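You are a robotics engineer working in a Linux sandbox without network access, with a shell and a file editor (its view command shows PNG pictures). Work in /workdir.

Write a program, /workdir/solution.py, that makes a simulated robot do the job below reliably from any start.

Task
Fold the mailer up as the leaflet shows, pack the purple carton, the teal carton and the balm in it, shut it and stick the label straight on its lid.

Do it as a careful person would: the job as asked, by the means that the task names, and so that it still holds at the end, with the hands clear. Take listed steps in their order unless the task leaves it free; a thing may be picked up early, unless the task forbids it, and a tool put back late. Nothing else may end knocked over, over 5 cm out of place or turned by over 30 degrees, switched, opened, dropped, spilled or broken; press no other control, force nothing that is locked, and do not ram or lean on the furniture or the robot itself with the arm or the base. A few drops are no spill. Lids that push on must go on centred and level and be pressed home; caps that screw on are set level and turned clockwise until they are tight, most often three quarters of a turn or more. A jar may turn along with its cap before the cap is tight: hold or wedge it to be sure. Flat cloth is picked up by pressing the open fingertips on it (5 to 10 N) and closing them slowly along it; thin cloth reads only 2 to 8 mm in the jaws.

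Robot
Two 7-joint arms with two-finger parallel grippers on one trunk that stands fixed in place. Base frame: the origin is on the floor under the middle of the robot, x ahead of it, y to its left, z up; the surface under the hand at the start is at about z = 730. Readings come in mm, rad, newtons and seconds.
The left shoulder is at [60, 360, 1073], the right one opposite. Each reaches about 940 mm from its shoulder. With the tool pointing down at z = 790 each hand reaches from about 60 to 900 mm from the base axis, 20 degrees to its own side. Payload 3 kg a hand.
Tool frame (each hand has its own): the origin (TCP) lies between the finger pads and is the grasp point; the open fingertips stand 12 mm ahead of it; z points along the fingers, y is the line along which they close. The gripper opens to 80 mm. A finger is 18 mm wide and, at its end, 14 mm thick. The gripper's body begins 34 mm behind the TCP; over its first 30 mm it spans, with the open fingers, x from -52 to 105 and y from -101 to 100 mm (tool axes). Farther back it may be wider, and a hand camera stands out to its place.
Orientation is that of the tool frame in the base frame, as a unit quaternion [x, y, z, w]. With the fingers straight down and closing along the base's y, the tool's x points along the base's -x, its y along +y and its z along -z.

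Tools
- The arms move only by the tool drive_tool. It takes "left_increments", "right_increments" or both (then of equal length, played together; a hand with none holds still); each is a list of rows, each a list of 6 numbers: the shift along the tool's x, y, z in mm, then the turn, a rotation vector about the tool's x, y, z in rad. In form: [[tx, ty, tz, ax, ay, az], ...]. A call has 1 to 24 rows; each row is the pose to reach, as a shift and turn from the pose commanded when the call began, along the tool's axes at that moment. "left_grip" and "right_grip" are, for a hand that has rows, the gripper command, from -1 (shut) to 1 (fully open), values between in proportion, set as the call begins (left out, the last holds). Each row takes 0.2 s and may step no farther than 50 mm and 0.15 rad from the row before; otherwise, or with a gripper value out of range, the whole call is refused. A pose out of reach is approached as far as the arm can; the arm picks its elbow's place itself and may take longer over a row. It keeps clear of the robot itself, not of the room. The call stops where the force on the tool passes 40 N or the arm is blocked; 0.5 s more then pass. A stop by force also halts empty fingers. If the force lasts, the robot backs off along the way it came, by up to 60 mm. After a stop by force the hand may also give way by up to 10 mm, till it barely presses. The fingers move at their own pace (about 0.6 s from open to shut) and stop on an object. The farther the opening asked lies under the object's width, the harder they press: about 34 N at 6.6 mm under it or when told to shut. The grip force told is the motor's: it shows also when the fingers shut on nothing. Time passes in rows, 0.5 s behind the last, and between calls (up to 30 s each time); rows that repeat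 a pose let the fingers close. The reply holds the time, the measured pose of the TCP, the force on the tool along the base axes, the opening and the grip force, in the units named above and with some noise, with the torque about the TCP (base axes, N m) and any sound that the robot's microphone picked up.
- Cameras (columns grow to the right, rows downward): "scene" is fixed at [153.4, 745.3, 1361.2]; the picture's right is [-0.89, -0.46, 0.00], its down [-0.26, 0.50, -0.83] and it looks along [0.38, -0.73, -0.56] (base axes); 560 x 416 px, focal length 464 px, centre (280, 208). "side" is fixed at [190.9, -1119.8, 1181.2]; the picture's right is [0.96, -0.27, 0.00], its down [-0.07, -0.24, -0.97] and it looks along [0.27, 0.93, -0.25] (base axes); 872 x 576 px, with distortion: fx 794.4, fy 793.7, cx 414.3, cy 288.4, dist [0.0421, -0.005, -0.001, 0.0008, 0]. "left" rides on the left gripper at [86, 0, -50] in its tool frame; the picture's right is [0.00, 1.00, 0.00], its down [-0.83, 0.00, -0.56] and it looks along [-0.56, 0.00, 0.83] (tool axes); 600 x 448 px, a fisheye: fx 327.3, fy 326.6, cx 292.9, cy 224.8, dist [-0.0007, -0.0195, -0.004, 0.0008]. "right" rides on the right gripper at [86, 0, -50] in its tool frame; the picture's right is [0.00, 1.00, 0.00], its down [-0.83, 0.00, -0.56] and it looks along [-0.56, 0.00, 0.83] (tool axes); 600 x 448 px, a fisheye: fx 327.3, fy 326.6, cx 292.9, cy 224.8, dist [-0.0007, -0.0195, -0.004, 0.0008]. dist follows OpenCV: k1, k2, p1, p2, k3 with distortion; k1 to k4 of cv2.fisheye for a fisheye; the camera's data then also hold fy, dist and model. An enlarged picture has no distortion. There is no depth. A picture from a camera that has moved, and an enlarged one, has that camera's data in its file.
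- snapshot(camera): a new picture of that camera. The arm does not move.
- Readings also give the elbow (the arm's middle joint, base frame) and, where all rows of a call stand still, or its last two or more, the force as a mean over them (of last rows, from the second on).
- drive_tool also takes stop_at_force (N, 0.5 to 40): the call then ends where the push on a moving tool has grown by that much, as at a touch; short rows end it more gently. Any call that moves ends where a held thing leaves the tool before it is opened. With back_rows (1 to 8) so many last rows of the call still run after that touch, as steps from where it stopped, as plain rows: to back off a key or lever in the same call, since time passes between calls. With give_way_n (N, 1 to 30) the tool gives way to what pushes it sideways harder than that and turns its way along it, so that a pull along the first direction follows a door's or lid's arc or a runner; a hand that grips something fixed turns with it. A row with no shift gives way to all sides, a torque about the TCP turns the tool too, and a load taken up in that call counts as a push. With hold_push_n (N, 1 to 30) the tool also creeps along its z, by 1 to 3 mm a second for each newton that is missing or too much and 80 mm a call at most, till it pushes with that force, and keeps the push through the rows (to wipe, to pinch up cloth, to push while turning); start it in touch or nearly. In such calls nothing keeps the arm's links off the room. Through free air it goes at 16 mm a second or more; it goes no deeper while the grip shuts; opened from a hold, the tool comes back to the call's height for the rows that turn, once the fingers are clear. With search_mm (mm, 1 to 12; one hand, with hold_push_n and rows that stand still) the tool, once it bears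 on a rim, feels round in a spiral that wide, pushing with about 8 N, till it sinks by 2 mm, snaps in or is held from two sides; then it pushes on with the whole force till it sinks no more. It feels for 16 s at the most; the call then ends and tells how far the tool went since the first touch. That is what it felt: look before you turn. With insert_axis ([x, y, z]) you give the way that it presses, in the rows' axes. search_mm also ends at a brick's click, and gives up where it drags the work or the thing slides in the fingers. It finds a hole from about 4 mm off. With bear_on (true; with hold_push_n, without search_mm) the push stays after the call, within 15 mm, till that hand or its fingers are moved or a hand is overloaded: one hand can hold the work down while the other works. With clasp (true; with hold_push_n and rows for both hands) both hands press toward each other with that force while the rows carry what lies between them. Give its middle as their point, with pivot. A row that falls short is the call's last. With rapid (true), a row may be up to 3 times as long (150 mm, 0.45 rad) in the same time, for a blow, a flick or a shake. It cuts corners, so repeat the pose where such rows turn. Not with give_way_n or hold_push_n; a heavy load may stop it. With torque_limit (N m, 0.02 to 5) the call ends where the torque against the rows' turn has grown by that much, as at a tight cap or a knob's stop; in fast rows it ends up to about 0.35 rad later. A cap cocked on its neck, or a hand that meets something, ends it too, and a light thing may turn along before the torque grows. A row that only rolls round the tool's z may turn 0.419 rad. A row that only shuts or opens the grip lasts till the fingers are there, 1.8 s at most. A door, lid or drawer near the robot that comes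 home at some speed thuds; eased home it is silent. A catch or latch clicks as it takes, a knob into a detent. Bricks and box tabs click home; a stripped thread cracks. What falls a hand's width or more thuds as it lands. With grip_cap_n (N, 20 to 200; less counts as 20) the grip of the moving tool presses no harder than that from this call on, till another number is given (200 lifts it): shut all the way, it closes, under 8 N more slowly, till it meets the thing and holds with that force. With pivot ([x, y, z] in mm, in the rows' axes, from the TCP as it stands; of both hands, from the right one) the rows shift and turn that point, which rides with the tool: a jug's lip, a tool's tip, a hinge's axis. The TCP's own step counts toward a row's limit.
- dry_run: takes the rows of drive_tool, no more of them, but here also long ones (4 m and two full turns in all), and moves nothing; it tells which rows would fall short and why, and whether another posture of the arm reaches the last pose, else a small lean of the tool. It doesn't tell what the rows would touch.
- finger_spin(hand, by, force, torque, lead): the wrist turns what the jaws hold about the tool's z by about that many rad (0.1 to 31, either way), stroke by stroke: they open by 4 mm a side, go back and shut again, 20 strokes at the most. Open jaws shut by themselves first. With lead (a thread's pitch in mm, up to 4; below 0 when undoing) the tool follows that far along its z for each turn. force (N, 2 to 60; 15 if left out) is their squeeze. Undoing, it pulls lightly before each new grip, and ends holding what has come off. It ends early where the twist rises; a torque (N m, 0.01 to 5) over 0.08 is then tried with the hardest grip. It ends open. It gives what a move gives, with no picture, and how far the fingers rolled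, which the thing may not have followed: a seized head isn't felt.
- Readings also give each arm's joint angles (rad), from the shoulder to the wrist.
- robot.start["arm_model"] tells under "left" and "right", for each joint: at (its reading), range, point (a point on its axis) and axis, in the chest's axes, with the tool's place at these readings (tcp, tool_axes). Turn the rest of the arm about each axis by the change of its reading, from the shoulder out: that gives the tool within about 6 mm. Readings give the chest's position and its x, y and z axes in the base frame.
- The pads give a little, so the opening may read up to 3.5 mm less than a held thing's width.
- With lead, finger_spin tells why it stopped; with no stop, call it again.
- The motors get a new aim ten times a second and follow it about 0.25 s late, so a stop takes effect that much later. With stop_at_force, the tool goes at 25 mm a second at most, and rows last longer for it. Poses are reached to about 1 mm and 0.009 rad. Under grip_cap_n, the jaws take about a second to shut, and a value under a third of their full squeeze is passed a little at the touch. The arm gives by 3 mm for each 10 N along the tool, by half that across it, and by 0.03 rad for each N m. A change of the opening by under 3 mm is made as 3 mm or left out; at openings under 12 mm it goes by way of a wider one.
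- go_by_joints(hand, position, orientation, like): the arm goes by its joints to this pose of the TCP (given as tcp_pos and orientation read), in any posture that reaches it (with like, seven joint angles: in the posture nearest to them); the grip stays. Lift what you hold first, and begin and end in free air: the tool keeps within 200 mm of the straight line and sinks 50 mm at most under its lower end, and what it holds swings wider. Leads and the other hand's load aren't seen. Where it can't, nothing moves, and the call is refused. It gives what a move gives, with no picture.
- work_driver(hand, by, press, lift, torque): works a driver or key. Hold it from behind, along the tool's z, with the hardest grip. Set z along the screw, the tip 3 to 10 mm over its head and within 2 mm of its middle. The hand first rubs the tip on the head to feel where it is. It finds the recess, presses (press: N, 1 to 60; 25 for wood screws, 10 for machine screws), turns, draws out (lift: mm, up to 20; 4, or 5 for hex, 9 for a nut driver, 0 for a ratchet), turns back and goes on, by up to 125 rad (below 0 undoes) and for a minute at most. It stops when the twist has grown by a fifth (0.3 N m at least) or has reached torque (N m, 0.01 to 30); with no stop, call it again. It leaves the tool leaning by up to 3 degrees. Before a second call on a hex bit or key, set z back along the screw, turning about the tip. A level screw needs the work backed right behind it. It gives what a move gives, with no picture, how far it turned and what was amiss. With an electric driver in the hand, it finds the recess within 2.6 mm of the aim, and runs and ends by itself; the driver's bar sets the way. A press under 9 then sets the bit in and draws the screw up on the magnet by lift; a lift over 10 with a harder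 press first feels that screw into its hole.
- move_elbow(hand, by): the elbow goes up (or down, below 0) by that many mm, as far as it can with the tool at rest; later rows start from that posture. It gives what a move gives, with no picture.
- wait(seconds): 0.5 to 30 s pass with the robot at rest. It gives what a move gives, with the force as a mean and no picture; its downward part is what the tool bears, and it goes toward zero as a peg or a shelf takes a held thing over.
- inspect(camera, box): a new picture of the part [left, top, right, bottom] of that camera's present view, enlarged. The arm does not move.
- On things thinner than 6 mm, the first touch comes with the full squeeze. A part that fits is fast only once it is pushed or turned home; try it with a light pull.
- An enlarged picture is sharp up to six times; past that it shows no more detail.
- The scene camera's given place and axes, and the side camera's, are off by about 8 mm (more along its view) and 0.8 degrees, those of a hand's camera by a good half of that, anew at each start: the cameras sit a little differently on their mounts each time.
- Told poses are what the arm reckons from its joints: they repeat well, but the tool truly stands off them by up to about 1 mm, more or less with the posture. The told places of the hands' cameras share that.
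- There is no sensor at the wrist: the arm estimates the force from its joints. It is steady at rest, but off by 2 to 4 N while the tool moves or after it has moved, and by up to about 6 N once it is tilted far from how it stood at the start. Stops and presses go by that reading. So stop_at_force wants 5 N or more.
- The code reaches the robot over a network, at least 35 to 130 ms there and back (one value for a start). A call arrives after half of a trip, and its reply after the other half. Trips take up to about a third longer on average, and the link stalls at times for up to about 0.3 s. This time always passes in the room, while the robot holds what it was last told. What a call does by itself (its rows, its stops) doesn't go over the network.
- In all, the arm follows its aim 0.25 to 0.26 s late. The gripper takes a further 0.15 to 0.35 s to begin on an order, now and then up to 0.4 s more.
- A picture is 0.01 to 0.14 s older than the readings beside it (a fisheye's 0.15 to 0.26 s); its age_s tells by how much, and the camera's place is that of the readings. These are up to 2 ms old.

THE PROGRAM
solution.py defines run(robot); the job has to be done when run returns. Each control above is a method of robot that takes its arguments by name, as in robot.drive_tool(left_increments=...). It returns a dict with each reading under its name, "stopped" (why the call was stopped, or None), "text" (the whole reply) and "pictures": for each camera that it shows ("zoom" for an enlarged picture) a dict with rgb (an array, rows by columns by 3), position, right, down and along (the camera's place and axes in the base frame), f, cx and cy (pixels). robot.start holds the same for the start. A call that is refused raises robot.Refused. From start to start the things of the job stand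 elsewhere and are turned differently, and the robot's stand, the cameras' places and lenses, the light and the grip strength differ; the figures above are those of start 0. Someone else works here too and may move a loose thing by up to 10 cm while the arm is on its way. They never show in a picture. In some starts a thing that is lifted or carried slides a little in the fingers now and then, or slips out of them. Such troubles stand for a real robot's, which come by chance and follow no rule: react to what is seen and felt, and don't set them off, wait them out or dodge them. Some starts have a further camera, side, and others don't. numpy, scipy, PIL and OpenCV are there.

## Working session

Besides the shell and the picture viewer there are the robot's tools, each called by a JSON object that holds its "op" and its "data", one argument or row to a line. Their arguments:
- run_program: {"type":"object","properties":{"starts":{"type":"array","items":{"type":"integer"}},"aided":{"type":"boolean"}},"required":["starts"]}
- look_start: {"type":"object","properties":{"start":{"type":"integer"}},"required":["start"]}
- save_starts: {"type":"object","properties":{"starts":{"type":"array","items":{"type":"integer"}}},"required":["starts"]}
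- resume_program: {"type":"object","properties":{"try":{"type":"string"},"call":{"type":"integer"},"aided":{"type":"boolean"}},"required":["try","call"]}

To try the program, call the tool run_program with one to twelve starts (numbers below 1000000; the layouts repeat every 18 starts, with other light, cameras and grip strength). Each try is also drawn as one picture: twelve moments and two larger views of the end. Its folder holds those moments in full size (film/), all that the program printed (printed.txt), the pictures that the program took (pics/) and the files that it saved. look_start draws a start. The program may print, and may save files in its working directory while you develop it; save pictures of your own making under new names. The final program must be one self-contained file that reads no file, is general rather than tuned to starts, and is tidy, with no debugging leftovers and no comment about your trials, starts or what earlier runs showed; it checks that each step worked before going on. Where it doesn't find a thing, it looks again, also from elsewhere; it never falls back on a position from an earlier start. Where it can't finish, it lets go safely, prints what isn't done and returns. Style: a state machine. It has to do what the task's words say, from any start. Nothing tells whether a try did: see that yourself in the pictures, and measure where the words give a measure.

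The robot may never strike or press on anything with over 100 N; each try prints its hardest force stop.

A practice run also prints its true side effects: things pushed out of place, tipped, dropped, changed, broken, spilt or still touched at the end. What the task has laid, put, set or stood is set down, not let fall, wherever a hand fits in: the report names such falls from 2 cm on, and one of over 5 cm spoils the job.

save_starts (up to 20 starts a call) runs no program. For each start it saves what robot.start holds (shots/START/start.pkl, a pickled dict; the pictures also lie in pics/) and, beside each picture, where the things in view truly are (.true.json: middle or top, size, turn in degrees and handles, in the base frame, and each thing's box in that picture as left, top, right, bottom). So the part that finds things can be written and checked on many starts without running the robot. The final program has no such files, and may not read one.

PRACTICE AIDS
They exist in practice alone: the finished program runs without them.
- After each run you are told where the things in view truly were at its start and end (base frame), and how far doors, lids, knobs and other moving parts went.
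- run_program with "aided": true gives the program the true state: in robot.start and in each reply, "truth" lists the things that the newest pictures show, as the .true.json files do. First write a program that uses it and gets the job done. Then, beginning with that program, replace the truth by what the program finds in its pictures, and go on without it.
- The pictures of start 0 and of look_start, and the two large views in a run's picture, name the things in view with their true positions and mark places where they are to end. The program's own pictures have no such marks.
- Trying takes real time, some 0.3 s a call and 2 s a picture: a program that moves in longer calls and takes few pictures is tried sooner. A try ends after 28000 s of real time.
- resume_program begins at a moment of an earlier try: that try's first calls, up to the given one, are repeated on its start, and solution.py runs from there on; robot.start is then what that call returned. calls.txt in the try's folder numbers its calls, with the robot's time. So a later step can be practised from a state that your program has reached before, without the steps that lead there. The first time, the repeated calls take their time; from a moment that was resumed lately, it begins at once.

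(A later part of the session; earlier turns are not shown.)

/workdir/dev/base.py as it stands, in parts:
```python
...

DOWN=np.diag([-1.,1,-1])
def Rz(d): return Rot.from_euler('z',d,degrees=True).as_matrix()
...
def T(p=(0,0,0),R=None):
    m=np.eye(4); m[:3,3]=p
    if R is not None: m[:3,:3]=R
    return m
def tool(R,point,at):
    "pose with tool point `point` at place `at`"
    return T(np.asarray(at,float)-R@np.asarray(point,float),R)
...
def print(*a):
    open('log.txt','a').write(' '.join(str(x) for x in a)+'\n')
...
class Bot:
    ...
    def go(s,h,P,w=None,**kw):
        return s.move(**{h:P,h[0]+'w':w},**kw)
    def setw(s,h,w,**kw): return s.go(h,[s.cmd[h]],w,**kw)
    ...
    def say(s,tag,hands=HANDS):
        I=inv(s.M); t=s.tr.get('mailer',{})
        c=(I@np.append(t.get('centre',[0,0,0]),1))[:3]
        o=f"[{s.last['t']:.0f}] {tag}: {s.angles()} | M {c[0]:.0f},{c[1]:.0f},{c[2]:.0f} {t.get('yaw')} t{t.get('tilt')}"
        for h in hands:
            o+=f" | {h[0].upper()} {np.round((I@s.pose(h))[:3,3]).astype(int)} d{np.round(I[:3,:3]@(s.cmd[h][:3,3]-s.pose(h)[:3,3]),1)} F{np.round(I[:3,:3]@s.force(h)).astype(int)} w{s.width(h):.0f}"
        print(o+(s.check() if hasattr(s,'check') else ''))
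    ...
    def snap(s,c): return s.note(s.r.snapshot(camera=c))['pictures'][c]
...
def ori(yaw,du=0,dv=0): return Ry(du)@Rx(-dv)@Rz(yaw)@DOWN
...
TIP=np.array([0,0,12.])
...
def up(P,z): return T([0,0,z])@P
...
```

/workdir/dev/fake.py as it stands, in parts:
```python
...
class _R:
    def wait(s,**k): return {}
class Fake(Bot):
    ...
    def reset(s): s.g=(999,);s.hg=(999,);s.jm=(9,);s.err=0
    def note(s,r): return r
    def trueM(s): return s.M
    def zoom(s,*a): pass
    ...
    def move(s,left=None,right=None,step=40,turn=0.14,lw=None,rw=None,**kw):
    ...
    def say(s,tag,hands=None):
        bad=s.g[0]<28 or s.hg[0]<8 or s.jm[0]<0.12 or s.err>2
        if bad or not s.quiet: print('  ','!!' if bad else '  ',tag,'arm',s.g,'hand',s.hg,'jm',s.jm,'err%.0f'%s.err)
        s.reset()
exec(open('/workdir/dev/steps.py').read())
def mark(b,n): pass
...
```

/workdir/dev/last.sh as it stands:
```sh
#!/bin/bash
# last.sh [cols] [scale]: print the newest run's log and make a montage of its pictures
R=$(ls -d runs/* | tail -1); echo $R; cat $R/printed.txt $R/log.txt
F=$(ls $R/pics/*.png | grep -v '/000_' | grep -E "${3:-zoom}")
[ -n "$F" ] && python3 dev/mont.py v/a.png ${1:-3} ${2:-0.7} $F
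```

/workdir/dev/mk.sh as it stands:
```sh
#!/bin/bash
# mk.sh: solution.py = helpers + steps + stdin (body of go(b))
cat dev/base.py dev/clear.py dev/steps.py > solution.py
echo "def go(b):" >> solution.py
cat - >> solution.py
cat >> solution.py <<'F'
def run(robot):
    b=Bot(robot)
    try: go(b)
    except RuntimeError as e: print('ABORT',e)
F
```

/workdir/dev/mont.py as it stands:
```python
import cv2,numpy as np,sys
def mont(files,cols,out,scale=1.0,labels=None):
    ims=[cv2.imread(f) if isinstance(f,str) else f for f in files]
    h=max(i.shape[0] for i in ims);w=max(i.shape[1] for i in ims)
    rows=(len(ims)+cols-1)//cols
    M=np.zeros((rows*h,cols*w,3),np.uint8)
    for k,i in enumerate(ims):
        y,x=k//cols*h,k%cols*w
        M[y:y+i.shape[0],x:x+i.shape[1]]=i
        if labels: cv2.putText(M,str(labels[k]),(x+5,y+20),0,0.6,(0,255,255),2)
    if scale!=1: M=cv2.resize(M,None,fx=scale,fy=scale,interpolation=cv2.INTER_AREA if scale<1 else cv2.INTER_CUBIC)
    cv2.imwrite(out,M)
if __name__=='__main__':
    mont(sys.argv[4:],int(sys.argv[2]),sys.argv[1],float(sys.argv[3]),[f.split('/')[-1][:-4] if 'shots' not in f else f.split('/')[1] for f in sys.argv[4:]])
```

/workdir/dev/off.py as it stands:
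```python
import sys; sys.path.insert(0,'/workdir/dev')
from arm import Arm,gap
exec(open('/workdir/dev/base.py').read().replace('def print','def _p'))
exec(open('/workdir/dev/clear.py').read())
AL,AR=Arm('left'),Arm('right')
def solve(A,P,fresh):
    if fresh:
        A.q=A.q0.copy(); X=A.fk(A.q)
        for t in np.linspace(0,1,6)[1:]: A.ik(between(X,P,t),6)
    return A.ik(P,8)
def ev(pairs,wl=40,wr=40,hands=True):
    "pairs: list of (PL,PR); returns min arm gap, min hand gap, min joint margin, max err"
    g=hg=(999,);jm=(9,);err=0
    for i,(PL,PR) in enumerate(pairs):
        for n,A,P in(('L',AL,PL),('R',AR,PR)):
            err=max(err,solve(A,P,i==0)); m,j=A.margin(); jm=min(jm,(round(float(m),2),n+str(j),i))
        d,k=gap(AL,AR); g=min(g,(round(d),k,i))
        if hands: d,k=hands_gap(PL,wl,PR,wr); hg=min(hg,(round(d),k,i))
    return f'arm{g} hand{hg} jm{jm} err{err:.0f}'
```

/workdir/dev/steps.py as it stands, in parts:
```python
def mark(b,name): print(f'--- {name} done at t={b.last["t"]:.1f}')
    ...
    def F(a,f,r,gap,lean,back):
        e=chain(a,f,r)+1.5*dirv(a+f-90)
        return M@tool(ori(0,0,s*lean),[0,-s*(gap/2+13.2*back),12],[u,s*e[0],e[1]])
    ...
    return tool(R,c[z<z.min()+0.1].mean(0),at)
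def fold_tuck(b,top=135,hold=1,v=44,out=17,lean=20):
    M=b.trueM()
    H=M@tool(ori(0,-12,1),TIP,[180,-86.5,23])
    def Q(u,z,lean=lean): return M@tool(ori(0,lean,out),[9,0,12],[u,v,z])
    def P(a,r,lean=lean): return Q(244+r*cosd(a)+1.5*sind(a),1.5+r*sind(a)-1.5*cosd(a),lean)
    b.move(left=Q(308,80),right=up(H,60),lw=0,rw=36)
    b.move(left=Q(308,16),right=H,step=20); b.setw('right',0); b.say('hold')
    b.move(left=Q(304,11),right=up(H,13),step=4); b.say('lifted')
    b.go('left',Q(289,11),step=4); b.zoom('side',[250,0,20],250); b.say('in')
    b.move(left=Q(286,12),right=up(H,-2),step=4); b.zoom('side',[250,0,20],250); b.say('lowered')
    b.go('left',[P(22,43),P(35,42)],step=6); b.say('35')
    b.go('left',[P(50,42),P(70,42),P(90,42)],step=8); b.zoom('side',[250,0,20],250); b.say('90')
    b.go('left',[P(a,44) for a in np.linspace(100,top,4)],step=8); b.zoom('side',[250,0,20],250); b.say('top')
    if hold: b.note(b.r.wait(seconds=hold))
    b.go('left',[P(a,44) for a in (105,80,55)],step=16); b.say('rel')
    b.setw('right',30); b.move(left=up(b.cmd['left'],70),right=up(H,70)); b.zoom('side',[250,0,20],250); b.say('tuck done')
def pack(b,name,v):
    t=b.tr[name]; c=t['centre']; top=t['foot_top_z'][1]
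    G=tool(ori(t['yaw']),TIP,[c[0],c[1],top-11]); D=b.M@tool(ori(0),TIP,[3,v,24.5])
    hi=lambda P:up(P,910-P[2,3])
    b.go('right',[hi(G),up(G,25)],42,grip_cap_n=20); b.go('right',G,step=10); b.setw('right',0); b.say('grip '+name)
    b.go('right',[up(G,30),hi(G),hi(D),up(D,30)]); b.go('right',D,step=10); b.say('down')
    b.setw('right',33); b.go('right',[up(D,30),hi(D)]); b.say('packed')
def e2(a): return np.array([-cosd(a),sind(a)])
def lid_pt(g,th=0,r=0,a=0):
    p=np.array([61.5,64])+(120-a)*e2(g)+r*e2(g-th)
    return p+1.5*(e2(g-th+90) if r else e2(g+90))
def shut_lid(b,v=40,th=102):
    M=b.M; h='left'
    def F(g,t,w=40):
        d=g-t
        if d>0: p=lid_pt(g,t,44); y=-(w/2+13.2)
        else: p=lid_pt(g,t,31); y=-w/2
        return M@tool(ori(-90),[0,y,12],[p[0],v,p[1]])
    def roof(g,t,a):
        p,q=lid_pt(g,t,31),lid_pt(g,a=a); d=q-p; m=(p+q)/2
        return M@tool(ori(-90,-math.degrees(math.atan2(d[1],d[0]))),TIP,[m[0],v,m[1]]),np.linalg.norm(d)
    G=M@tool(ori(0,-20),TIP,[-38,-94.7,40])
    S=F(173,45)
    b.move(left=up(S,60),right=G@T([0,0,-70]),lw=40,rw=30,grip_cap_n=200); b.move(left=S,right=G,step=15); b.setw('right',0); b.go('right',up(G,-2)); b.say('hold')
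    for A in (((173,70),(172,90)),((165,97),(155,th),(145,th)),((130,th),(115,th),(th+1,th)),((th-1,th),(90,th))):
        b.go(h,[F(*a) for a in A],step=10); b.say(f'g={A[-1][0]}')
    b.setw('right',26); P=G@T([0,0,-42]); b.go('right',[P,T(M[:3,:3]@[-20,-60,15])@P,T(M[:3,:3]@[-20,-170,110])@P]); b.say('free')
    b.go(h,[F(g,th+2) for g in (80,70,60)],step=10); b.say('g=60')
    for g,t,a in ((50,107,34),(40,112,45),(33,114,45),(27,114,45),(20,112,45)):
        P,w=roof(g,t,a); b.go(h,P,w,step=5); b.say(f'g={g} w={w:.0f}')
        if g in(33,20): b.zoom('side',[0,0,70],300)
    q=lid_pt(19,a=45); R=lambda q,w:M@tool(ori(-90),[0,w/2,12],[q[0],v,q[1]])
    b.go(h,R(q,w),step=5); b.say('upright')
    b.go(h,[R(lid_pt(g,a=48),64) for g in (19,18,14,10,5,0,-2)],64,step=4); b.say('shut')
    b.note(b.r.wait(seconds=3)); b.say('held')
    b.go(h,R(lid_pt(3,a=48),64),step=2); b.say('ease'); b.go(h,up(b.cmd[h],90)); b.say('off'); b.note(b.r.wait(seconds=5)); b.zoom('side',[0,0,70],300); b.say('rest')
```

```bash
cd /workdir && python3 - <<'E'
s=open('dev/steps.py').read()
a=s.index("def fold_tuck"); e=s.index("def pack(")
s=s[:a]+s[e:]
s+='''
L0=np.array([63.,64.])
def tuck_pt(g,t=0,r=0): return L0+120*e2(g)+r*e2(g-t)
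def hold_box(b):
    G=b.M@tool(ori(0,-20),TIP,[-38,-94.7,40])
    b.go('right',[up(G@T([0,0,-45]),60),G@T([0,0,-45])],30,grip_cap_n=200); b.go('right',G,step=15); b.setw('right',0); b.go('right',up(G,-2)); b.say('hold')
    return G
def crease_tuck(b,v=40,hold=3):
    M=b.M; w=56
    def far(p,lean): return M@tool(ori(-90,lean),[0,w/2,12],[p[0],v,p[1]])
    def pin(g,t,r=35): p=tuck_pt(g,t,r); return M@tool(ori(-90,g-t-90),TIP,[p[0],v,p[1]])
    def ramp(g,lean,d=15): return far(tuck_pt(g,0,56)+1.5*e2(g+90)-d*e2(90+lean),lean)
    b.go('left',[far((250,170),10),far((250,100),25)],w); b.go('left',[far((248,45),28),ramp(183,28)],step=12); b.zoom('side',[180,0,80],300); b.say('under')
    b.go('left',[ramp(170,30),ramp(160,34),ramp(150,38),pin(131,0)],step=12); b.zoom('side',[150,0,120],300); b.say('raised')
    b.setw('left',0); b.say('pinched')
    for A in (((138,15),(146,32)),((154,50),(162,70)),((168,90),(173,108)),((176,126),)):
        b.go('left',[pin(*a) for a in A],step=12,turn=0.1); b.say(f'{A[-1]}')
    b.zoom('side',[150,0,100],300); b.note(b.r.wait(seconds=hold))
    b.go('left',[pin(168,100),pin(160,75)],step=12); b.say('back')
    b.setw('left',30); b.go('left',b.cmd['left']@T([0,0,-50])); b.zoom('side',[150,0,100],300); b.say('creased')
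'''
open('dev/steps.py','w').write(s)
E
cat > /tmp/t.py <<'E'
exec(open('/workdir/dev/fake.py').read())
for c in ((449,162),(360,60),(360,130),(400,200),(480,60),(490,130)):
    print(c); b=Fake(T([*c,730],Rz(0)),True)
    b.move(left=T([480,330,1040],ori(0)),right=T([500,-250,1000],ori(0))); b.reset()
    hold_box(b); crease_tuck(b)
E
python3 /tmp/t.py; dev/mk.sh <<'E'
    b.snap('scene'); b.trueM(); b.say('start')
    b.go('right',T([600,-200,1000],ori(0))); b.snap('right'); print([(k,v) for k,v in b.tr.items() if 'carton' in k or k=='balm'][:1])
    for n,v in (('purple carton',43),('teal carton',0),('balm',-43)):
        pack(b,n,v); b.snap('right'); print(n,b.tr[n]['centre'],b.tr[n]['yaw'],b.tr[n].get('tilt'))
    mark(b,'pack')
E
```

```text
(449, 162)
   !! (176, 126) arm (-3, (5, 6)) hand (49, 'body/body') jm (0.1, 'l6') err0
   !! back arm (18, (5, 6)) hand (85, 'body/body') jm (0.36, 'l6') err0
(360, 60)
   !! hold arm (263, (5, 5)) hand (242, 'body/body') jm (0.0, 'r7') err49
(360, 130)
   !! hold arm (215, (5, 6)) hand (199, 'body/body') jm (0.0, 'r7') err22
(400, 200)
   !! hold arm (146, (5, 6)) hand (145, 'body/body') jm (0.1, 'r7') err0
   !! (176, 126) arm (-3, (5, 6)) hand (49, 'body/body') jm (0.0, 'l6') err14
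   !! back arm (10, (5, 6)) hand (85, 'body/body') jm (0.25, 'l6') err0
(480, 60)
   !! hold arm (232, (5, 6)) hand (196, 'body/body') jm (0.11, 'r7') err0
(490, 130)
   !! (176, 126) arm (12, (5, 6)) hand (49, 'body/body') jm (0.21, 'l6') err0
```

{"op": "resume_program", "data": {
  "try": "056_start0",
  "call": 224,
  "aided": true
}}

```text
start 0: the program ran to its end; ended at 390 s after 7 calls; force stops 0; side effects: swap purple is still touched; picture: runs/062_start0/film.png
truly, at the start (base frame, mm): mailer middle [529.0, 147.0, 731.0], turned -106.0 degrees; purple carton middle [774.0, -134.0, 749.0], turned -12.0 degrees; mailer inside top [533.0, 146.0, 733.0], turned -106.0 degrees; teal carton middle [760.0, -189.0, 749.0], turned -15.0 degrees; balm middle [746.0, -244.0, 747.0], turned -18.0 degrees; label middle [410.0, -187.0, 805.0], turned -76.0 degrees; label feeder middle [447.0, -178.0, 767.0], turned -76.0 degrees; swatch stick middle [624.0, -368.0, 748.0], turned 89.0 degrees; swatch stick middle [658.0, -368.0, 748.0], turned 90.0 degrees; mailer front wall middle [440.0, 173.0, 731.0], turned to 0.0 degrees (shut 90.0, open 0.0); swatch stick middle [691.0, -368.0, 748.0], turned 91.0 degrees; mailer back wall middle [618.0, 121.0, 731.0], turned to -0.0 degrees (shut 90.0, open 0.0); mailer left outer wall middle [565.0, 272.0, 731.0], turned to 0.0 degrees (shut 90.0, open 0.0); mailer right outer wall middle [492.0, 23.0, 731.0], turned to 0.0 degrees (shut 90.0, open 0.0); mailer left front ear middle [475.0, 291.0, 731.0], turned to -0.0 degrees (shut 90.0, open 0.0); mailer right front ear middle [406.0, 56.0, 731.0], turned to -0.0 degrees (shut 90.0, open 0.0)
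truly, at the end (base frame, mm): mailer middle [450.0, 161.0, 731.0], turned -89.0 degrees; purple carton middle [474.0, 181.0, 894.0], turned 0.0 degrees; mailer inside top [454.0, 162.0, 733.0], turned -89.0 degrees; teal carton middle [760.0, -189.0, 749.0], turned -15.0 degrees; balm middle [746.0, -244.0, 747.0], turned -18.0 degrees; label middle [410.0, -187.0, 805.0], turned -76.0 degrees; mailer left wall top middle [449.0, 257.0, 795.0], turned to 80.9 degrees (shut 90.0, open 0.0); mailer left lid wing middle [570.0, 251.0, 824.0], turned to 89.7 degrees (shut 90.0, open 0.0); mailer lid middle [573.0, 164.0, 801.0], turned to -82.9 degrees (shut 90.0, open 0.0); mailer back wall middle [512.0, 163.0, 763.0], turned to 88.8 degrees (shut 90.0, open 0.0); mailer left inner wall middle [449.0, 253.0, 765.0], turned to 98.3 degrees (shut 90.0, open 0.0); mailer right wall top middle [452.0, 66.0, 795.0], turned to 86.1 degrees (shut 90.0, open 0.0); mailer right lid wing middle [573.0, 79.0, 824.0], turned to 95.9 degrees (shut 90.0, open 0.0); mailer left outer wall middle [449.0, 260.0, 763.0], turned to 89.6 degrees (shut 90.0, open 0.0); mailer front wall middle [388.0, 160.0, 763.0], turned to 89.0 degrees (shut 90.0, open 0.0); mailer left front ear middle [414.0, 256.0, 762.0], turned to 89.5 degrees (shut 90.0, open 0.0)
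truly, parts that move: mailer front wall turns from 90 (shut) to 0 (open) degrees: 0 at the start, 0 to 89 on the way, 89 at the end; mailer back wall turns from 90 (shut) to 0 (open) degrees: -0 at the start, -0 to 88.8 on the way, 88.8 at the end; mailer left outer wall turns from 90 (shut) to 0 (open) degrees: 0 at the start, 0 to 89.9 on the way, 89.6 at the end; mailer right outer wall turns from 90 (shut) to 0 (open) degrees: 0 at the start, 0 to 89.6 on the way, 89.6 at the end; mailer left front ear turns from 90 (shut) to 0 (open) degrees: -0 at the start, -0 to 89.6 on the way, 89.5 at the end; mailer right front ear turns from 90 (shut) to 0 (open) degrees: -0 at the start, -0 to -0 on the way, -0 at the end; mailer left inner wall turns from 90 (shut) to 0 (open) degrees: 61.5 at the start, 61.5 to 106.1 on the way, 98.3 at the end; mailer left wall top turns from 90 (shut) to 0 (open) degrees: 98.3 at the start, 74.1 to 98.3 on the way, 80.9 at the end
```

```bash
cd /workdir && dev/last.sh 2 0.8 right; tail -1 runs/062*/calls.txt
```

```text
runs/062_start0
[376] start: LIW=98 LLW=90 LOW=90 LWT=81 RBE=90 RIW=93 RLW=96 ROW=90 RWT=86 | M 0,-0,1 -89.0 t0 | L [  4 169 304] d[0.0 0.0 0.0] F[0 0 2] w80 | R [ -65 -240  199] d[0.0 0.0 0.0] F[-1  0  0] w30
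[('purple carton', {'name': 'purple carton', 'centre': [774.0, -134.0, 749.0], 'size': [74.0, 27.0, 27.0], 'yaw': -12.0, 'tilt': 0, 'foot_top_z': [736.0, 763.0]})]
[385] grip purple carton: LLW=90 LWT=81 | M 0,-0,1 -89.0 t0 | L [  5 169 304] d[-0.2 -0.2 0.2] F[0 0 1] w80 | R [ 318 -302   33] d[0.8 1.3 0.8] F[-1 -1  0] w26
  TEXT right hand out of reach, approached as far as the arm can: row 16 (row 16: the arm would meet the other arm; short by 29.0 mm and 0.017 rad)
ABORT reach
231 389.7 s drive_tool
```

```bash
cd /workdir && dev/mk.sh <<'E'
    b.snap('scene'); b.trueM(); b.say('start')
    b.move(right=T([600,-200,1000],ori(0)),left=T([430,520,1050],ori(0))); b.snap('right')
    for n,v in (('purple carton',43),('teal carton',0),('balm',-43)):
        pack(b,n,v); b.snap('right'); print(n,b.tr[n]['centre'],b.tr[n]['yaw'],b.tr[n].get('tilt'))
    mark(b,'pack')
E
```

```text
(no output)
```

{"op": "resume_program", "data": {
  "try": "056_start0",
  "call": 224,
  "aided": true
}}

```text
start 0: the program ran to its end; ended at 425 s after 27 calls; force stops 0; side effects: none; picture: runs/063_start0/film.png
truly, at the start (base frame, mm): mailer middle [529.0, 147.0, 731.0], turned -106.0 degrees; purple carton middle [774.0, -134.0, 749.0], turned -12.0 degrees; mailer inside top [533.0, 146.0, 733.0], turned -106.0 degrees; teal carton middle [760.0, -189.0, 749.0], turned -15.0 degrees; balm middle [746.0, -244.0, 747.0], turned -18.0 degrees; label middle [410.0, -187.0, 805.0], turned -76.0 degrees; label feeder middle [447.0, -178.0, 767.0], turned -76.0 degrees; swatch stick middle [624.0, -368.0, 748.0], turned 89.0 degrees; swatch stick middle [658.0, -368.0, 748.0], turned 90.0 degrees; mailer front wall middle [440.0, 173.0, 731.0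], turned to 0.0 degrees (shut 90.0, open 0.0); swatch stick middle [691.0, -368.0, 748.0], turned 91.0 degrees; mailer back wall middle [618.0, 121.0, 731.0], turned to -0.0 degrees (shut 90.0, open 0.0); mailer left outer wall middle [565.0, 272.0, 731.0], turned to 0.0 degrees (shut 90.0, open 0.0); mailer right outer wall middle [492.0, 23.0, 731.0], turned to 0.0 degrees (shut 90.0, open 0.0); mailer left front ear middle [475.0, 291.0, 731.0], turned to -0.0 degrees (shut 90.0, open 0.0); mailer right front ear middle [406.0, 56.0, 731.0], turned to -0.0 degrees (shut 90.0, open 0.0)
truly, at the end (base frame, mm): mailer middle [450.0, 162.0, 731.0], turned -89.0 degrees; purple carton middle [453.0, 205.0, 746.0], turned 0.0 degrees; mailer inside top [454.0, 162.0, 733.0], turned -89.0 degrees; teal carton middle [453.0, 163.0, 746.0], turned 0.0 degrees; balm middle [453.0, 117.0, 744.0], turned 1.0 degrees; label middle [410.0, -187.0, 805.0], turned -76.0 degrees; mailer right wall top middle [452.0, 67.0, 795.0], turned to 86.1 degrees (shut 90.0, open 0.0); mailer right lid wing middle [573.0, 80.0, 824.0], turned to 95.9 degrees (shut 90.0, open 0.0); mailer right inner wall middle [452.0, 71.0, 764.0], turned to 93.3 degrees (shut 90.0, open 0.0); mailer right outer wall middle [452.0, 63.0, 763.0], turned to 89.6 degrees (shut 90.0, open 0.0); mailer right back ear middle [487.0, 67.0, 762.0], turned to 89.5 degrees (shut 90.0, open 0.0); mailer right front ear middle [417.0, 66.0, 762.0], turned to 89.5 degrees (shut 90.0, open 0.0); mailer back wall middle [512.0, 163.0, 763.0], turned to 88.9 degrees (shut 90.0, open 0.0); mailer front wall middle [388.0, 161.0, 763.0], turned to 89.1 degrees (shut 90.0, open 0.0); mailer lid middle [573.0, 164.0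, 801.0], turned to -82.9 degrees (shut 90.0, open 0.0); mailer left wall top middle [449.0, 257.0, 795.0], turned to 80.9 degrees (shut 90.0, open 0.0)
truly, parts that move: mailer front wall turns from 90 (shut) to 0 (open) degrees: 0 at the start, 0 to 89.1 on the way, 89.1 at the end; mailer back wall turns from 90 (shut) to 0 (open) degrees: -0 at the start, -0 to 88.9 on the way, 88.9 at the end; mailer left outer wall turns from 90 (shut) to 0 (open) degrees: 0 at the start, 0 to 89.6 on the way, 89.6 at the end; mailer right outer wall turns from 90 (shut) to 0 (open) degrees: 0 at the start, 0 to 89.6 on the way, 89.6 at the end; mailer left front ear turns from 90 (shut) to 0 (open) degrees: -0 at the start, -0 to 89.5 on the way, 89.5 at the end; mailer right front ear turns from 90 (shut) to 0 (open) degrees: -0 at the start, -0 to 89.5 on the way, 89.5 at the end; mailer right wall top turns from 90 (shut) to 0 (open) degrees: 86.1 at the start, 86.1 to 86.1 on the way, 86.1 at the end; mailer right inner wall turns from 90 (shut) to 0 (open) degrees: 93.3 at the start, 93.3 to 93.3 on the way, 93.3 at the end
```

```bash
cd /workdir && dev/last.sh 2 1 right; tail -1 runs/063*/calls.txt
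```

```text
runs/063_start0
[376] start: LLW=90 LOW=90 LWT=81 RBE=90 RFE=90 RIW=93 RLW=96 ROW=90 RWT=86 | M 0,-0,1 -89.0 t0 | L [  4 169 304] d[0.0 0.0 0.0] F[0 0 2] w80 | R [ -65 -240  199] d[0.0 0.0 0.0] F[-1  0  0] w30
[385] grip purple carton: RLW=96 | M 0,-0,1 -89.0 t0 | L [-13 360 320] d[-0.7 -0.8 0.5] F[0 1 1] w80 | R [ 319 -302   33] d[0.1 1.2 1.4] F[-1  0  1] w26
[391] down: BW=89 FW=89 LBE=90 LFE=90 LIW=98 LLW=90 LOW=90 LWT=81 L=-83 RIW=93 | M 0,-0,1 -89.0 t0 | L [-13 360 320] d[-0.7 -0.7 0.5] F[0 1 1] w80 | R [ 4 42 35] d[-0.5 0.8 1.5] F[ 0 -1  1] w26 !R:body/left outer wall 3, R:body/left wall top 2, R:body/left inner wall 2
[394] packed: BW=89 FW=89 LBE=90 LFE=90 LIW=98 LLW=90 LOW=90 LWT=81 L=-83 RWT=86 | M 0,-0,1 -89.0 t0 | L [-13 360 319] d[-0.8 -0.8 0.6] F[0 1 1] w80 | R [  4  42 178] d[-0.6 0.9 1.8] F[-2  1  1] w33
purple carton [453.0, 203.0, 746.0] 1.0 0
[401] grip teal carton:  | M 0,-0,1 -89.0 t0 | L [-13 360 320] d[-0.7 -0.8 0.5] F[1 1 0] w80 | R [ 303 -357   33] d[0.4 1.7 1.4] F[-1  1  2] w26
[406] down: BW=89 FW=89 LIW=98 LOW=90 LWT=81 RBE=90 RFE=90 RIW=93 ROW=90 RWT=86 | M 0,-0,1 -89.0 t0 | L [-13 360 320] d[-0.7 -0.8 0.5] F[0 1 0] w80 | R [ 3 -1 36] d[0.1 1.4 0.9] F[ 1 -1  1] w26 !R:body/left wall top 3, R:body/left inner wall 3, R:body/right wall top 4, R:body/right inner wall 4
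[409] packed: BW=89 FW=89 LIW=98 LLW=90 LWT=81 L=-83 RIW=93 RLW=96 ROW=90 RWT=86 | M 0,1,1 -89.0 t0 | L [-13 360 320] d[-0.7 -0.7 0.5] F[-1  1  0] w80 | R [  3  -1 179] d[-0.2 0.7 0.6] F[ 0 -2  1] w33
teal carton [453.0, 160.0, 746.0] 1.0 0
[416] grip balm:  | M 0,1,1 -89.0 t0 | L [-13 360 320] d[-0.7 -0.7 0.5] F[0 0 0] w80 | R [ 288 -411   28] d[0.8 1.4 0.6] F[0 0 0] w25
[422] down: BW=89 FW=89 LIW=98 L=-83 RBE=90 RFE=90 RIW=93 RLW=96 ROW=90 RWT=86 | M 0,1,1 -89.0 t0 | L [-13 360 320] d[-0.6 -0.7 0.4] F[1 2 0] w80 | R [  3 -44  36] d[0.4 1.2 0.6] F[0 0 1] w25 !R:body/right wall top 4, R:body/right inner wall 4
[425] packed: BW=89 FW=89 LWT=81 L=-83 RBE=90 RFE=90 RIW=93 RLW=96 ROW=90 RWT=86 | M 0,1,1 -89.0 t0 | L [-13 360 319] d[-0.9 -0.8 0.6] F[1 2 0] w80 | R [  3 -44 179] d[-0.0 0.8 1.4] F[ 0 -1 -1] w33
balm [453.0, 117.0, 744.0] 1.0 0
--- pack done at t=424.6
251 424.7 s snapshot
```

View /workdir/v/a.png

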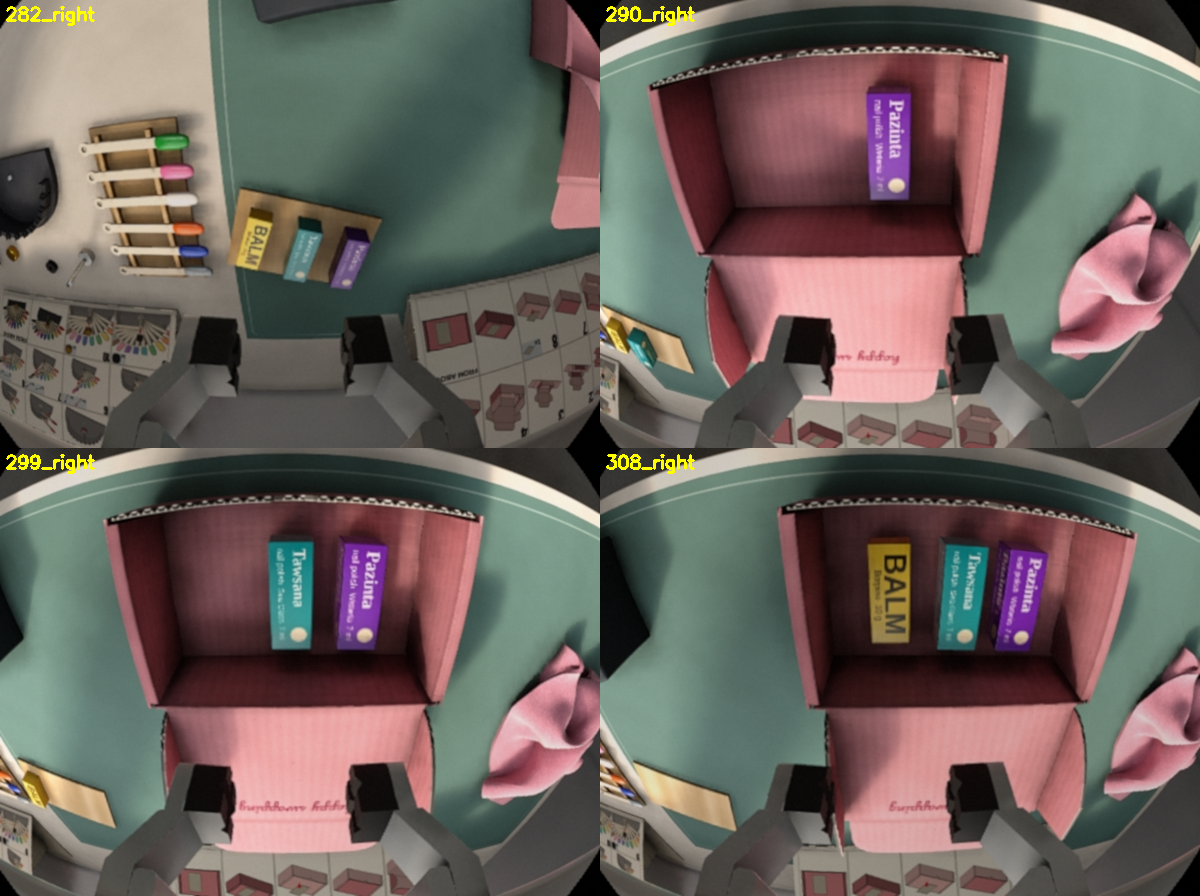

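```bash
cd /workdir && python3 - <<'E'
s=open('dev/base.py').read()
s=s.replace("""o=f"[{s.last['t']:.0f}] {tag}""","""o=f"[{s.last['t']:.0f}/{time.time()-T_0:.0f}] {tag}""").replace("DOWN=np.diag","T_0=time.time()\nDOWN=np.diag")
open('dev/base.py','w').write(s)
s=open('dev/steps.py').read()
s=s.replace("def crease_tuck(b,v=40,hold=3):","def free_box(b):\n    G=b.cmd['right']; b.setw('right',26); P=G@T([0,0,-42]); R=b.M[:3,:3]; b.go('right',[P,T(R@[-20,-60,15])@P,T(R@[-20,-130,60])@P]); b.say('free')\ndef crease_tuck(b,v=40,hold=3):")
s=s.replace("""b.say(f'{A[-1]}')
    b.zoom('side',[150,0,100],300); b.note""","""b.say(f'{A[-1]}')
        if A[-1][0]==162: free_box(b)
    b.zoom('side',[150,0,100],300); b.note""")
open('dev/steps.py','w').write(s)
E
dev/mk.sh <<'E'
    b.snap('scene'); b.trueM(); b.say('start')
    b.go('right',b.M@T([-50,-160,200],ori(0))); hold_box(b); b.go('left',b.M@T([200,150,260],ori(-60))); crease_tuck(b); mark(b,'tuck'); b.snap('side'); b.say('x')
E
```

```text
(no output)
```

{"op": "resume_program", "data": {
  "try": "063_start0",
  "call": 251,
  "aided": true
}}

```text
start 0: the program ran to its end; ended at 459 s after 27 calls; force stops 0; side effects: none; picture: runs/064_start0/film.png
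truly, at the start (base frame, mm): mailer middle [529.0, 147.0, 731.0], turned -106.0 degrees; purple carton middle [774.0, -134.0, 749.0], turned -12.0 degrees; mailer inside top [533.0, 146.0, 733.0], turned -106.0 degrees; teal carton middle [760.0, -189.0, 749.0], turned -15.0 degrees; balm middle [746.0, -244.0, 747.0], turned -18.0 degrees; label middle [410.0, -187.0, 805.0], turned -76.0 degrees; label feeder middle [447.0, -178.0, 767.0], turned -76.0 degrees; swatch stick middle [624.0, -368.0, 748.0], turned 89.0 degrees; swatch stick middle [658.0, -368.0, 748.0], turned 90.0 degrees; mailer front wall middle [440.0, 173.0, 731.0], turned to 0.0 degrees (shut 90.0, open 0.0); swatch stick middle [691.0, -368.0, 748.0], turned 91.0 degrees; mailer back wall middle [618.0, 121.0, 731.0], turned to -0.0 degrees (shut 90.0, open 0.0); mailer left outer wall middle [565.0, 272.0, 731.0], turned to 0.0 degrees (shut 90.0, open 0.0); mailer right outer wall middle [492.0, 23.0, 731.0], turned to 0.0 degrees (shut 90.0, open 0.0); mailer left front ear middle [475.0, 291.0, 731.0], turned to -0.0 degrees (shut 90.0, open 0.0); mailer right front ear middle [406.0, 56.0, 731.0], turned to -0.0 degrees (shut 90.0, open 0.0)
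truly, at the end (base frame, mm): mailer middle [452.0, 163.0, 731.0], turned -89.0 degrees; purple carton middle [455.0, 210.0, 746.0], turned -2.0 degrees; mailer inside top [456.0, 163.0, 733.0], turned -89.0 degrees; teal carton middle [455.0, 163.0, 746.0], turned 2.0 degrees; balm middle [455.0, 116.0, 744.0], turned 1.0 degrees; label middle [410.0, -187.0, 805.0], turned -76.0 degrees; mailer tuck flap middle [628.0, 166.0, 858.0], turned to 71.2 degrees (shut 90.0, open 0.0); mailer left lid wing middle [563.0, 252.0, 835.0], turned to 89.7 degrees (shut 90.0, open 0.0); mailer lid middle [570.0, 165.0, 812.0], turned to -72.7 degrees (shut 90.0, open 0.0); mailer right lid wing middle [566.0, 80.0, 835.0], turned to 95.3 degrees (shut 90.0, open 0.0); mailer right wall top middle [453.0, 67.0, 795.0], turned to 85.2 degrees (shut 90.0, open 0.0); label feeder middle [447.0, -178.0, 767.0], turned -76.0 degrees; mailer right front ear middle [419.0, 67.0, 762.0], turned to 89.5 degrees (shut 90.0, open 0.0); mailer right outer wall middle [453.0, 64.0, 763.0], turned to 89.6 degrees (shut 90.0, open 0.0); mailer right inner wall middle [453.0, 71.0, 764.0], turned to 94.1 degrees (shut 90.0, open 0.0); mailer back wall middle [513.0, 164.0, 763.0], turned to 89.9 degrees (shut 90.0, open 0.0)
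truly, parts that move: mailer front wall turns from 90 (shut) to 0 (open) degrees: 0 at the start, 0 to 89.3 on the way, 89.3 at the end; mailer back wall turns from 90 (shut) to 0 (open) degrees: -0 at the start, -0 to 90.3 on the way, 89.9 at the end; mailer left outer wall turns from 90 (shut) to 0 (open) degrees: 0 at the start, 0 to 89.6 on the way, 89.6 at the end; mailer right outer wall turns from 90 (shut) to 0 (open) degrees: 0 at the start, 0 to 89.7 on the way, 89.6 at the end; mailer left front ear turns from 90 (shut) to 0 (open) degrees: -0 at the start, -0 to 89.5 on the way, 89.5 at the end; mailer right front ear turns from 90 (shut) to 0 (open) degrees: -0 at the start, -0 to 89.6 on the way, 89.5 at the end; mailer right wall top turns from 90 (shut) to 0 (open) degrees: 86.1 at the start, 85.2 to 86.1 on the way, 85.2 at the end; mailer right inner wall turns from 90 (shut) to 0 (open) degrees: 93.3 at the start, 93.3 to 94.3 on the way, 94.1 at the end
```

```bash
cd /workdir && dev/last.sh 2 0.8 zoom; tail -1 runs/064*/calls.txt
```

```text
runs/064_start0
[424/39] start: BW=89 FW=89 LWT=81 L=-83 RBE=90 RFE=90 RIW=93 RLW=96 ROW=90 RWT=86 | M 0,0,1 -89.0 t0 | L [-13 359 319] d[0.0 0.0 0.0] F[0 1 1] w80 | R [  3 -45 179] d[0.0 0.0 0.0] F[ 0 -1 -1] w33
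[431/45] hold: BW=89 FW=89 LFE=90 L=-83 RBE=90 RFE=90 RIW=94 RLW=96 ROW=90 RWT=86 | M 1,-0,1 -89.0 t0 | L [-13 359 320] d[0.2 -0.1 -0.1] F[0 1 0] w80 | R [-42 -95  52] d[0.4 0.5 -2.8] F[-1 -1  5] w10 !R:finger/front wall 2, R:finger/right front ear 3, R:finger/right outer wall -0, R:finger/right wall top -0, R:finger/right inner wall -0
[437/60] under: BW=89 FW=89 LLW=90 L=-89 RBE=90 RFE=90 RIW=94 ROW=90 RWT=86 | M 1,-0,2 -89.0 t0 | L [212  41  64] d[0.1 -1.0 -0.6] F[ 1  0 -1] w56 | R [-42 -95  52] d[0.3 0.5 -2.8] F[ 0 -1  5] w10 !L:finger/tuck flap 2, R:finger/front wall 2, R:finger/right front ear 3, R:finger/right outer wall -0, R:finger/right wall top -0, R:finger/right inner wall -0
[440/67] raised: BW=90 FW=89 LLW=90 L=-50 RBE=90 RFE=90 RIW=94 ROW=90 RWT=86 | M 1,-0,2 -89.0 t0 | L [172  40 190] d[0.3 0.3 0.0] F[ 0 -1 -1] w56 | R [-42 -95  52] d[0.4 0.4 -2.8] F[-1 -3  7] w10 !L:finger/tuck flap -1, R:finger/front wall 2, R:finger/right front ear 3, R:finger/right outer wall -0, R:finger/right wall top -0, R:finger/right inner wall 0
[442/70] pinched: BW=90 FW=89 LLW=90 L=-42 RBE=90 RFE=90 RIW=94 ROW=90 RWT=86 | M 1,-0,2 -89.0 t0 | L [172  40 190] d[0.5 0.3 0.0] F[ 1  0 -1] w3 | R [-42 -95  52] d[0.4 0.4 -2.8] F[-1 -2  6] w10 !L:finger/tuck flap -1, R:finger/front wall 2, R:finger/right front ear 3, R:finger/right outer wall -0, R:finger/right wall top -0, R:finger/right inner wall 0
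[443/74] (146, 32): BW=90 FW=89 LLW=90 L=-56 RBE=90 RFE=90 RIW=94 ROW=90 RWT=86 TF=30 | M 1,-0,2 -89.0 t0 | L [181  39 175] d[0.6 0.7 -1.3] F[1 0 1] w3 | R [-42 -95  52] d[0.2 0.4 -2.8] F[ 0 -2  5] w10 !L:finger/tuck flap -1, R:finger/front wall 2, R:finger/right front ear 3, R:finger/right outer wall -0, R:finger/right wall top -0, R:finger/right inner wall 0
[445/78] (162, 70): BW=90 FW=89 LLW=90 L=-72 RBE=90 RFE=90 RIW=94 ROW=90 RWT=86 TF=69 | M 1,-0,1 -89.0 t0 | L [179  40 149] d[0.1 0.3 -1.3] F[-1 -2  1] w3 | R [-42 -95  52] d[0.1 0.1 -2.6] F[ 1 -1  4] w10 !L:finger/tuck flap -1, R:finger/front wall 2, R:finger/right front ear 3, R:finger/right outer wall -1, R:finger/right wall top -1, R:finger/right inner wall 0
[448/84] free: BW=90 LLW=90 L=-72 RFE=90 RIW=94 RLW=96 ROW=90 RWT=85 TF=69 | M 1,-0,2 -89.0 t0 | L [178  40 149] d[0.7 0.2 -0.6] F[0 1 1] w3 | R [ -76 -226  149] d[-0.1 1.0 -0.5] F[ 0  0 -2] w26 !L:finger/tuck flap -1
[450/88] (173, 108): BW=90 LBE=90 LLW=90 LWT=81 L=-83 RFE=90 RLW=96 RWT=85 TF=108 | M 1,-0,1 -89.0 t0 | L [162  40 122] d[0.5 0.3 -0.8] F[-3  0  3] w3 | R [ -77 -225  149] d[0.2 0.2 -0.4] F[-1  0 -1] w26 !L:finger/tuck flap -0
[451/91] (176, 126): BW=90 LBE=90 LIW=98 LLW=90 LWT=81 L=-86 RLW=95 RWT=85 TF=126 | M 2,1,1 -89.0 t0 | L [152  40 109] d[0.3 -0.2 -0.9] F[-1  1  3] w3 | R [ -77 -225  149] d[0.1 0.2 -0.4] F[ 0  0 -1] w26 !L:finger/tuck flap -1
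[456/101] back: BW=90 LBE=90 LLW=90 L=-70 RFE=90 RLW=95 ROW=90 RWT=85 TF=76 | M 2,1,2 -89.0 t0 | L [171  40 152] d[0.6 0.3 -0.6] F[-1  1  1] w3 | R [ -77 -225  149] d[0.1 0.1 -0.5] F[ 0  0 -1] w26 !L:finger/tuck flap -1
[459/104] creased: BW=90 LLW=90 L=-73 RFE=90 RIW=94 RLW=95 ROW=90 RWT=85 TF=71 | M 2,1,1 -89.0 t0 | L [167  40 202] d[0.2 0.0 -0.1] F[0 0 1] w30 | R [ -76 -225  149] d[-0.0 0.2 -0.4] F[ 0  0 -1] w26
--- tuck done at t=458.6
[459/104] x: BW=90 LLW=90 L=-73 RFE=90 RIW=94 RLW=95 ROW=90 RWT=85 TF=71 | M 2,1,1 -89.0 t0 | L [167  40 202] d[0.2 0.0 -0.1] F[0 0 1] w30 | R [ -76 -225  149] d[-0.0 0.2 -0.4] F[ 0  0 -1] w26
278 458.8 s snapshot
```

View /workdir/v/a.png

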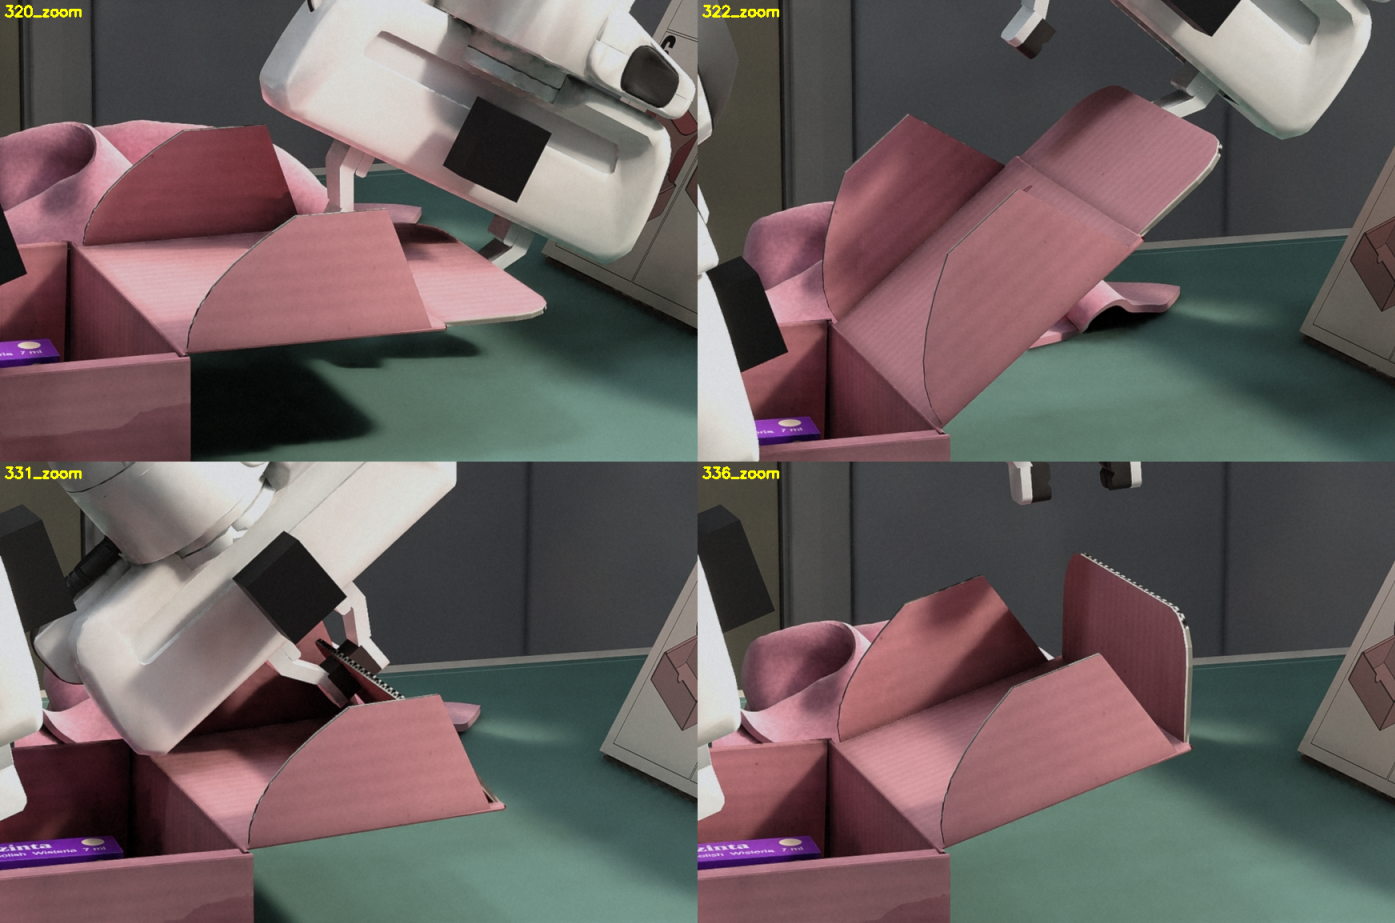

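```bash
cd /workdir && python3 - <<'E'
s=open('dev/steps.py').read()
s=s.replace("S=F(173,45)","S=F(170,55)").replace("for A in (((173,70),(172,90)),((165,97),(155,th),(145,th))","for A in (((168,72),(165,85)),((160,94),(153,th),(145,th))")
s=s.replace("p=np.array([61.5,64])+(120-a)","p=L0+(120-a)")
s=s.replace("b.say(f'g={A[-1][0]}')\n    b.setw('right',26)","b.say(f'g={A[-1][0]}')\n        if A[-1][0] in(145,90): b.zoom('side',[80,0,130],300)\n    b.setw('right',26)")
open('dev/steps.py','w').write(s)
E
dev/mk.sh <<'E'
    b.snap('side'); b.trueM(); b.say('start')
    shut_lid(b); mark(b,'shut')
E
```

```text
(no output)
```

{"op": "resume_program", "data": {
  "try": "064_start0",
  "call": 278,
  "aided": true
}}

```text
start 0: the program ran to its end; ended at 501 s after 28 calls; force stops 0; side effects: swap box flap is still touched; picture: runs/065_start0/film.png
truly, at the start (base frame, mm): mailer middle [529.0, 147.0, 731.0], turned -106.0 degrees; purple carton middle [774.0, -134.0, 749.0], turned -12.0 degrees; mailer inside top [533.0, 146.0, 733.0], turned -106.0 degrees; teal carton middle [760.0, -189.0, 749.0], turned -15.0 degrees; balm middle [746.0, -244.0, 747.0], turned -18.0 degrees; label middle [410.0, -187.0, 805.0], turned -76.0 degrees; label feeder middle [447.0, -178.0, 767.0], turned -76.0 degrees; swatch stick middle [624.0, -368.0, 748.0], turned 89.0 degrees; swatch stick middle [658.0, -368.0, 748.0], turned 90.0 degrees; mailer front wall middle [440.0, 173.0, 731.0], turned to 0.0 degrees (shut 90.0, open 0.0); swatch stick middle [691.0, -368.0, 748.0], turned 91.0 degrees; mailer back wall middle [618.0, 121.0, 731.0], turned to -0.0 degrees (shut 90.0, open 0.0); mailer left outer wall middle [565.0, 272.0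, 731.0], turned to 0.0 degrees (shut 90.0, open 0.0); mailer right outer wall middle [492.0, 23.0, 731.0], turned to 0.0 degrees (shut 90.0, open 0.0); mailer left front ear middle [475.0, 291.0, 731.0], turned to -0.0 degrees (shut 90.0, open 0.0); mailer right front ear middle [406.0, 56.0, 731.0], turned to -0.0 degrees (shut 90.0, open 0.0)
truly, at the end (base frame, mm): mailer middle [465.0, 164.0, 731.0], turned -90.0 degrees; purple carton middle [467.0, 213.0, 746.0], turned -3.0 degrees; mailer inside top [469.0, 164.0, 733.0], turned -90.0 degrees; teal carton middle [467.0, 164.0, 746.0], turned 1.0 degrees; balm middle [466.0, 116.0, 744.0], turned 1.0 degrees; label middle [410.0, -187.0, 805.0], turned -76.0 degrees; mailer tuck flap middle [424.0, 164.0, 885.0], turned to 57.8 degrees (shut 90.0, open 0.0); mailer lid middle [488.0, 164.0, 842.0], turned to 37.2 degrees (shut 90.0, open 0.0); mailer left lid wing middle [469.0, 251.0, 828.0], turned to 89.7 degrees (shut 90.0, open 0.0); mailer left wall top middle [464.0, 259.0, 795.0], turned to 80.9 degrees (shut 90.0, open 0.0); mailer front wall middle [404.0, 164.0, 763.0], turned to 90.8 degrees (shut 90.0, open 0.0); mailer right lid wing middle [470.0, 79.0, 828.0], turned to 95.3 degrees (shut 90.0, open 0.0); mailer left inner wall middle [464.0, 256.0, 765.0], turned to 98.3 degrees (shut 90.0, open 0.0); mailer left outer wall middle [464.0, 263.0, 763.0], turned to 89.6 degrees (shut 90.0, open 0.0); mailer left back ear middle [498.0, 260.0, 761.0], turned to 89.6 degrees (shut 90.0, open 0.0); mailer right wall top middle [466.0, 69.0, 795.0], turned to 84.8 degrees (shut 90.0, open 0.0)
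truly, parts that move: mailer front wall turns from 90 (shut) to 0 (open) degrees: 0 at the start, 0 to 91.2 on the way, 90.8 at the end; mailer back wall turns from 90 (shut) to 0 (open) degrees: -0 at the start, -0 to 91.2 on the way, 91.2 at the end; mailer left outer wall turns from 90 (shut) to 0 (open) degrees: 0 at the start, 0 to 89.6 on the way, 89.6 at the end; mailer right outer wall turns from 90 (shut) to 0 (open) degrees: 0 at the start, 0 to 89.7 on the way, 89.6 at the end; mailer left front ear turns from 90 (shut) to 0 (open) degrees: -0 at the start, -0 to 89.6 on the way, 89.6 at the end; mailer right front ear turns from 90 (shut) to 0 (open) degrees: -0 at the start, -0 to 89.6 on the way, 89.5 at the end; mailer right wall top turns from 90 (shut) to 0 (open) degrees: 86.1 at the start, 84.8 to 86.1 on the way, 84.8 at the end; mailer right lid wing turns from 90 (shut) to 0 (open) degrees: 95.9 at the start, 95.3 to 95.9 on the way, 95.3 at the end
```

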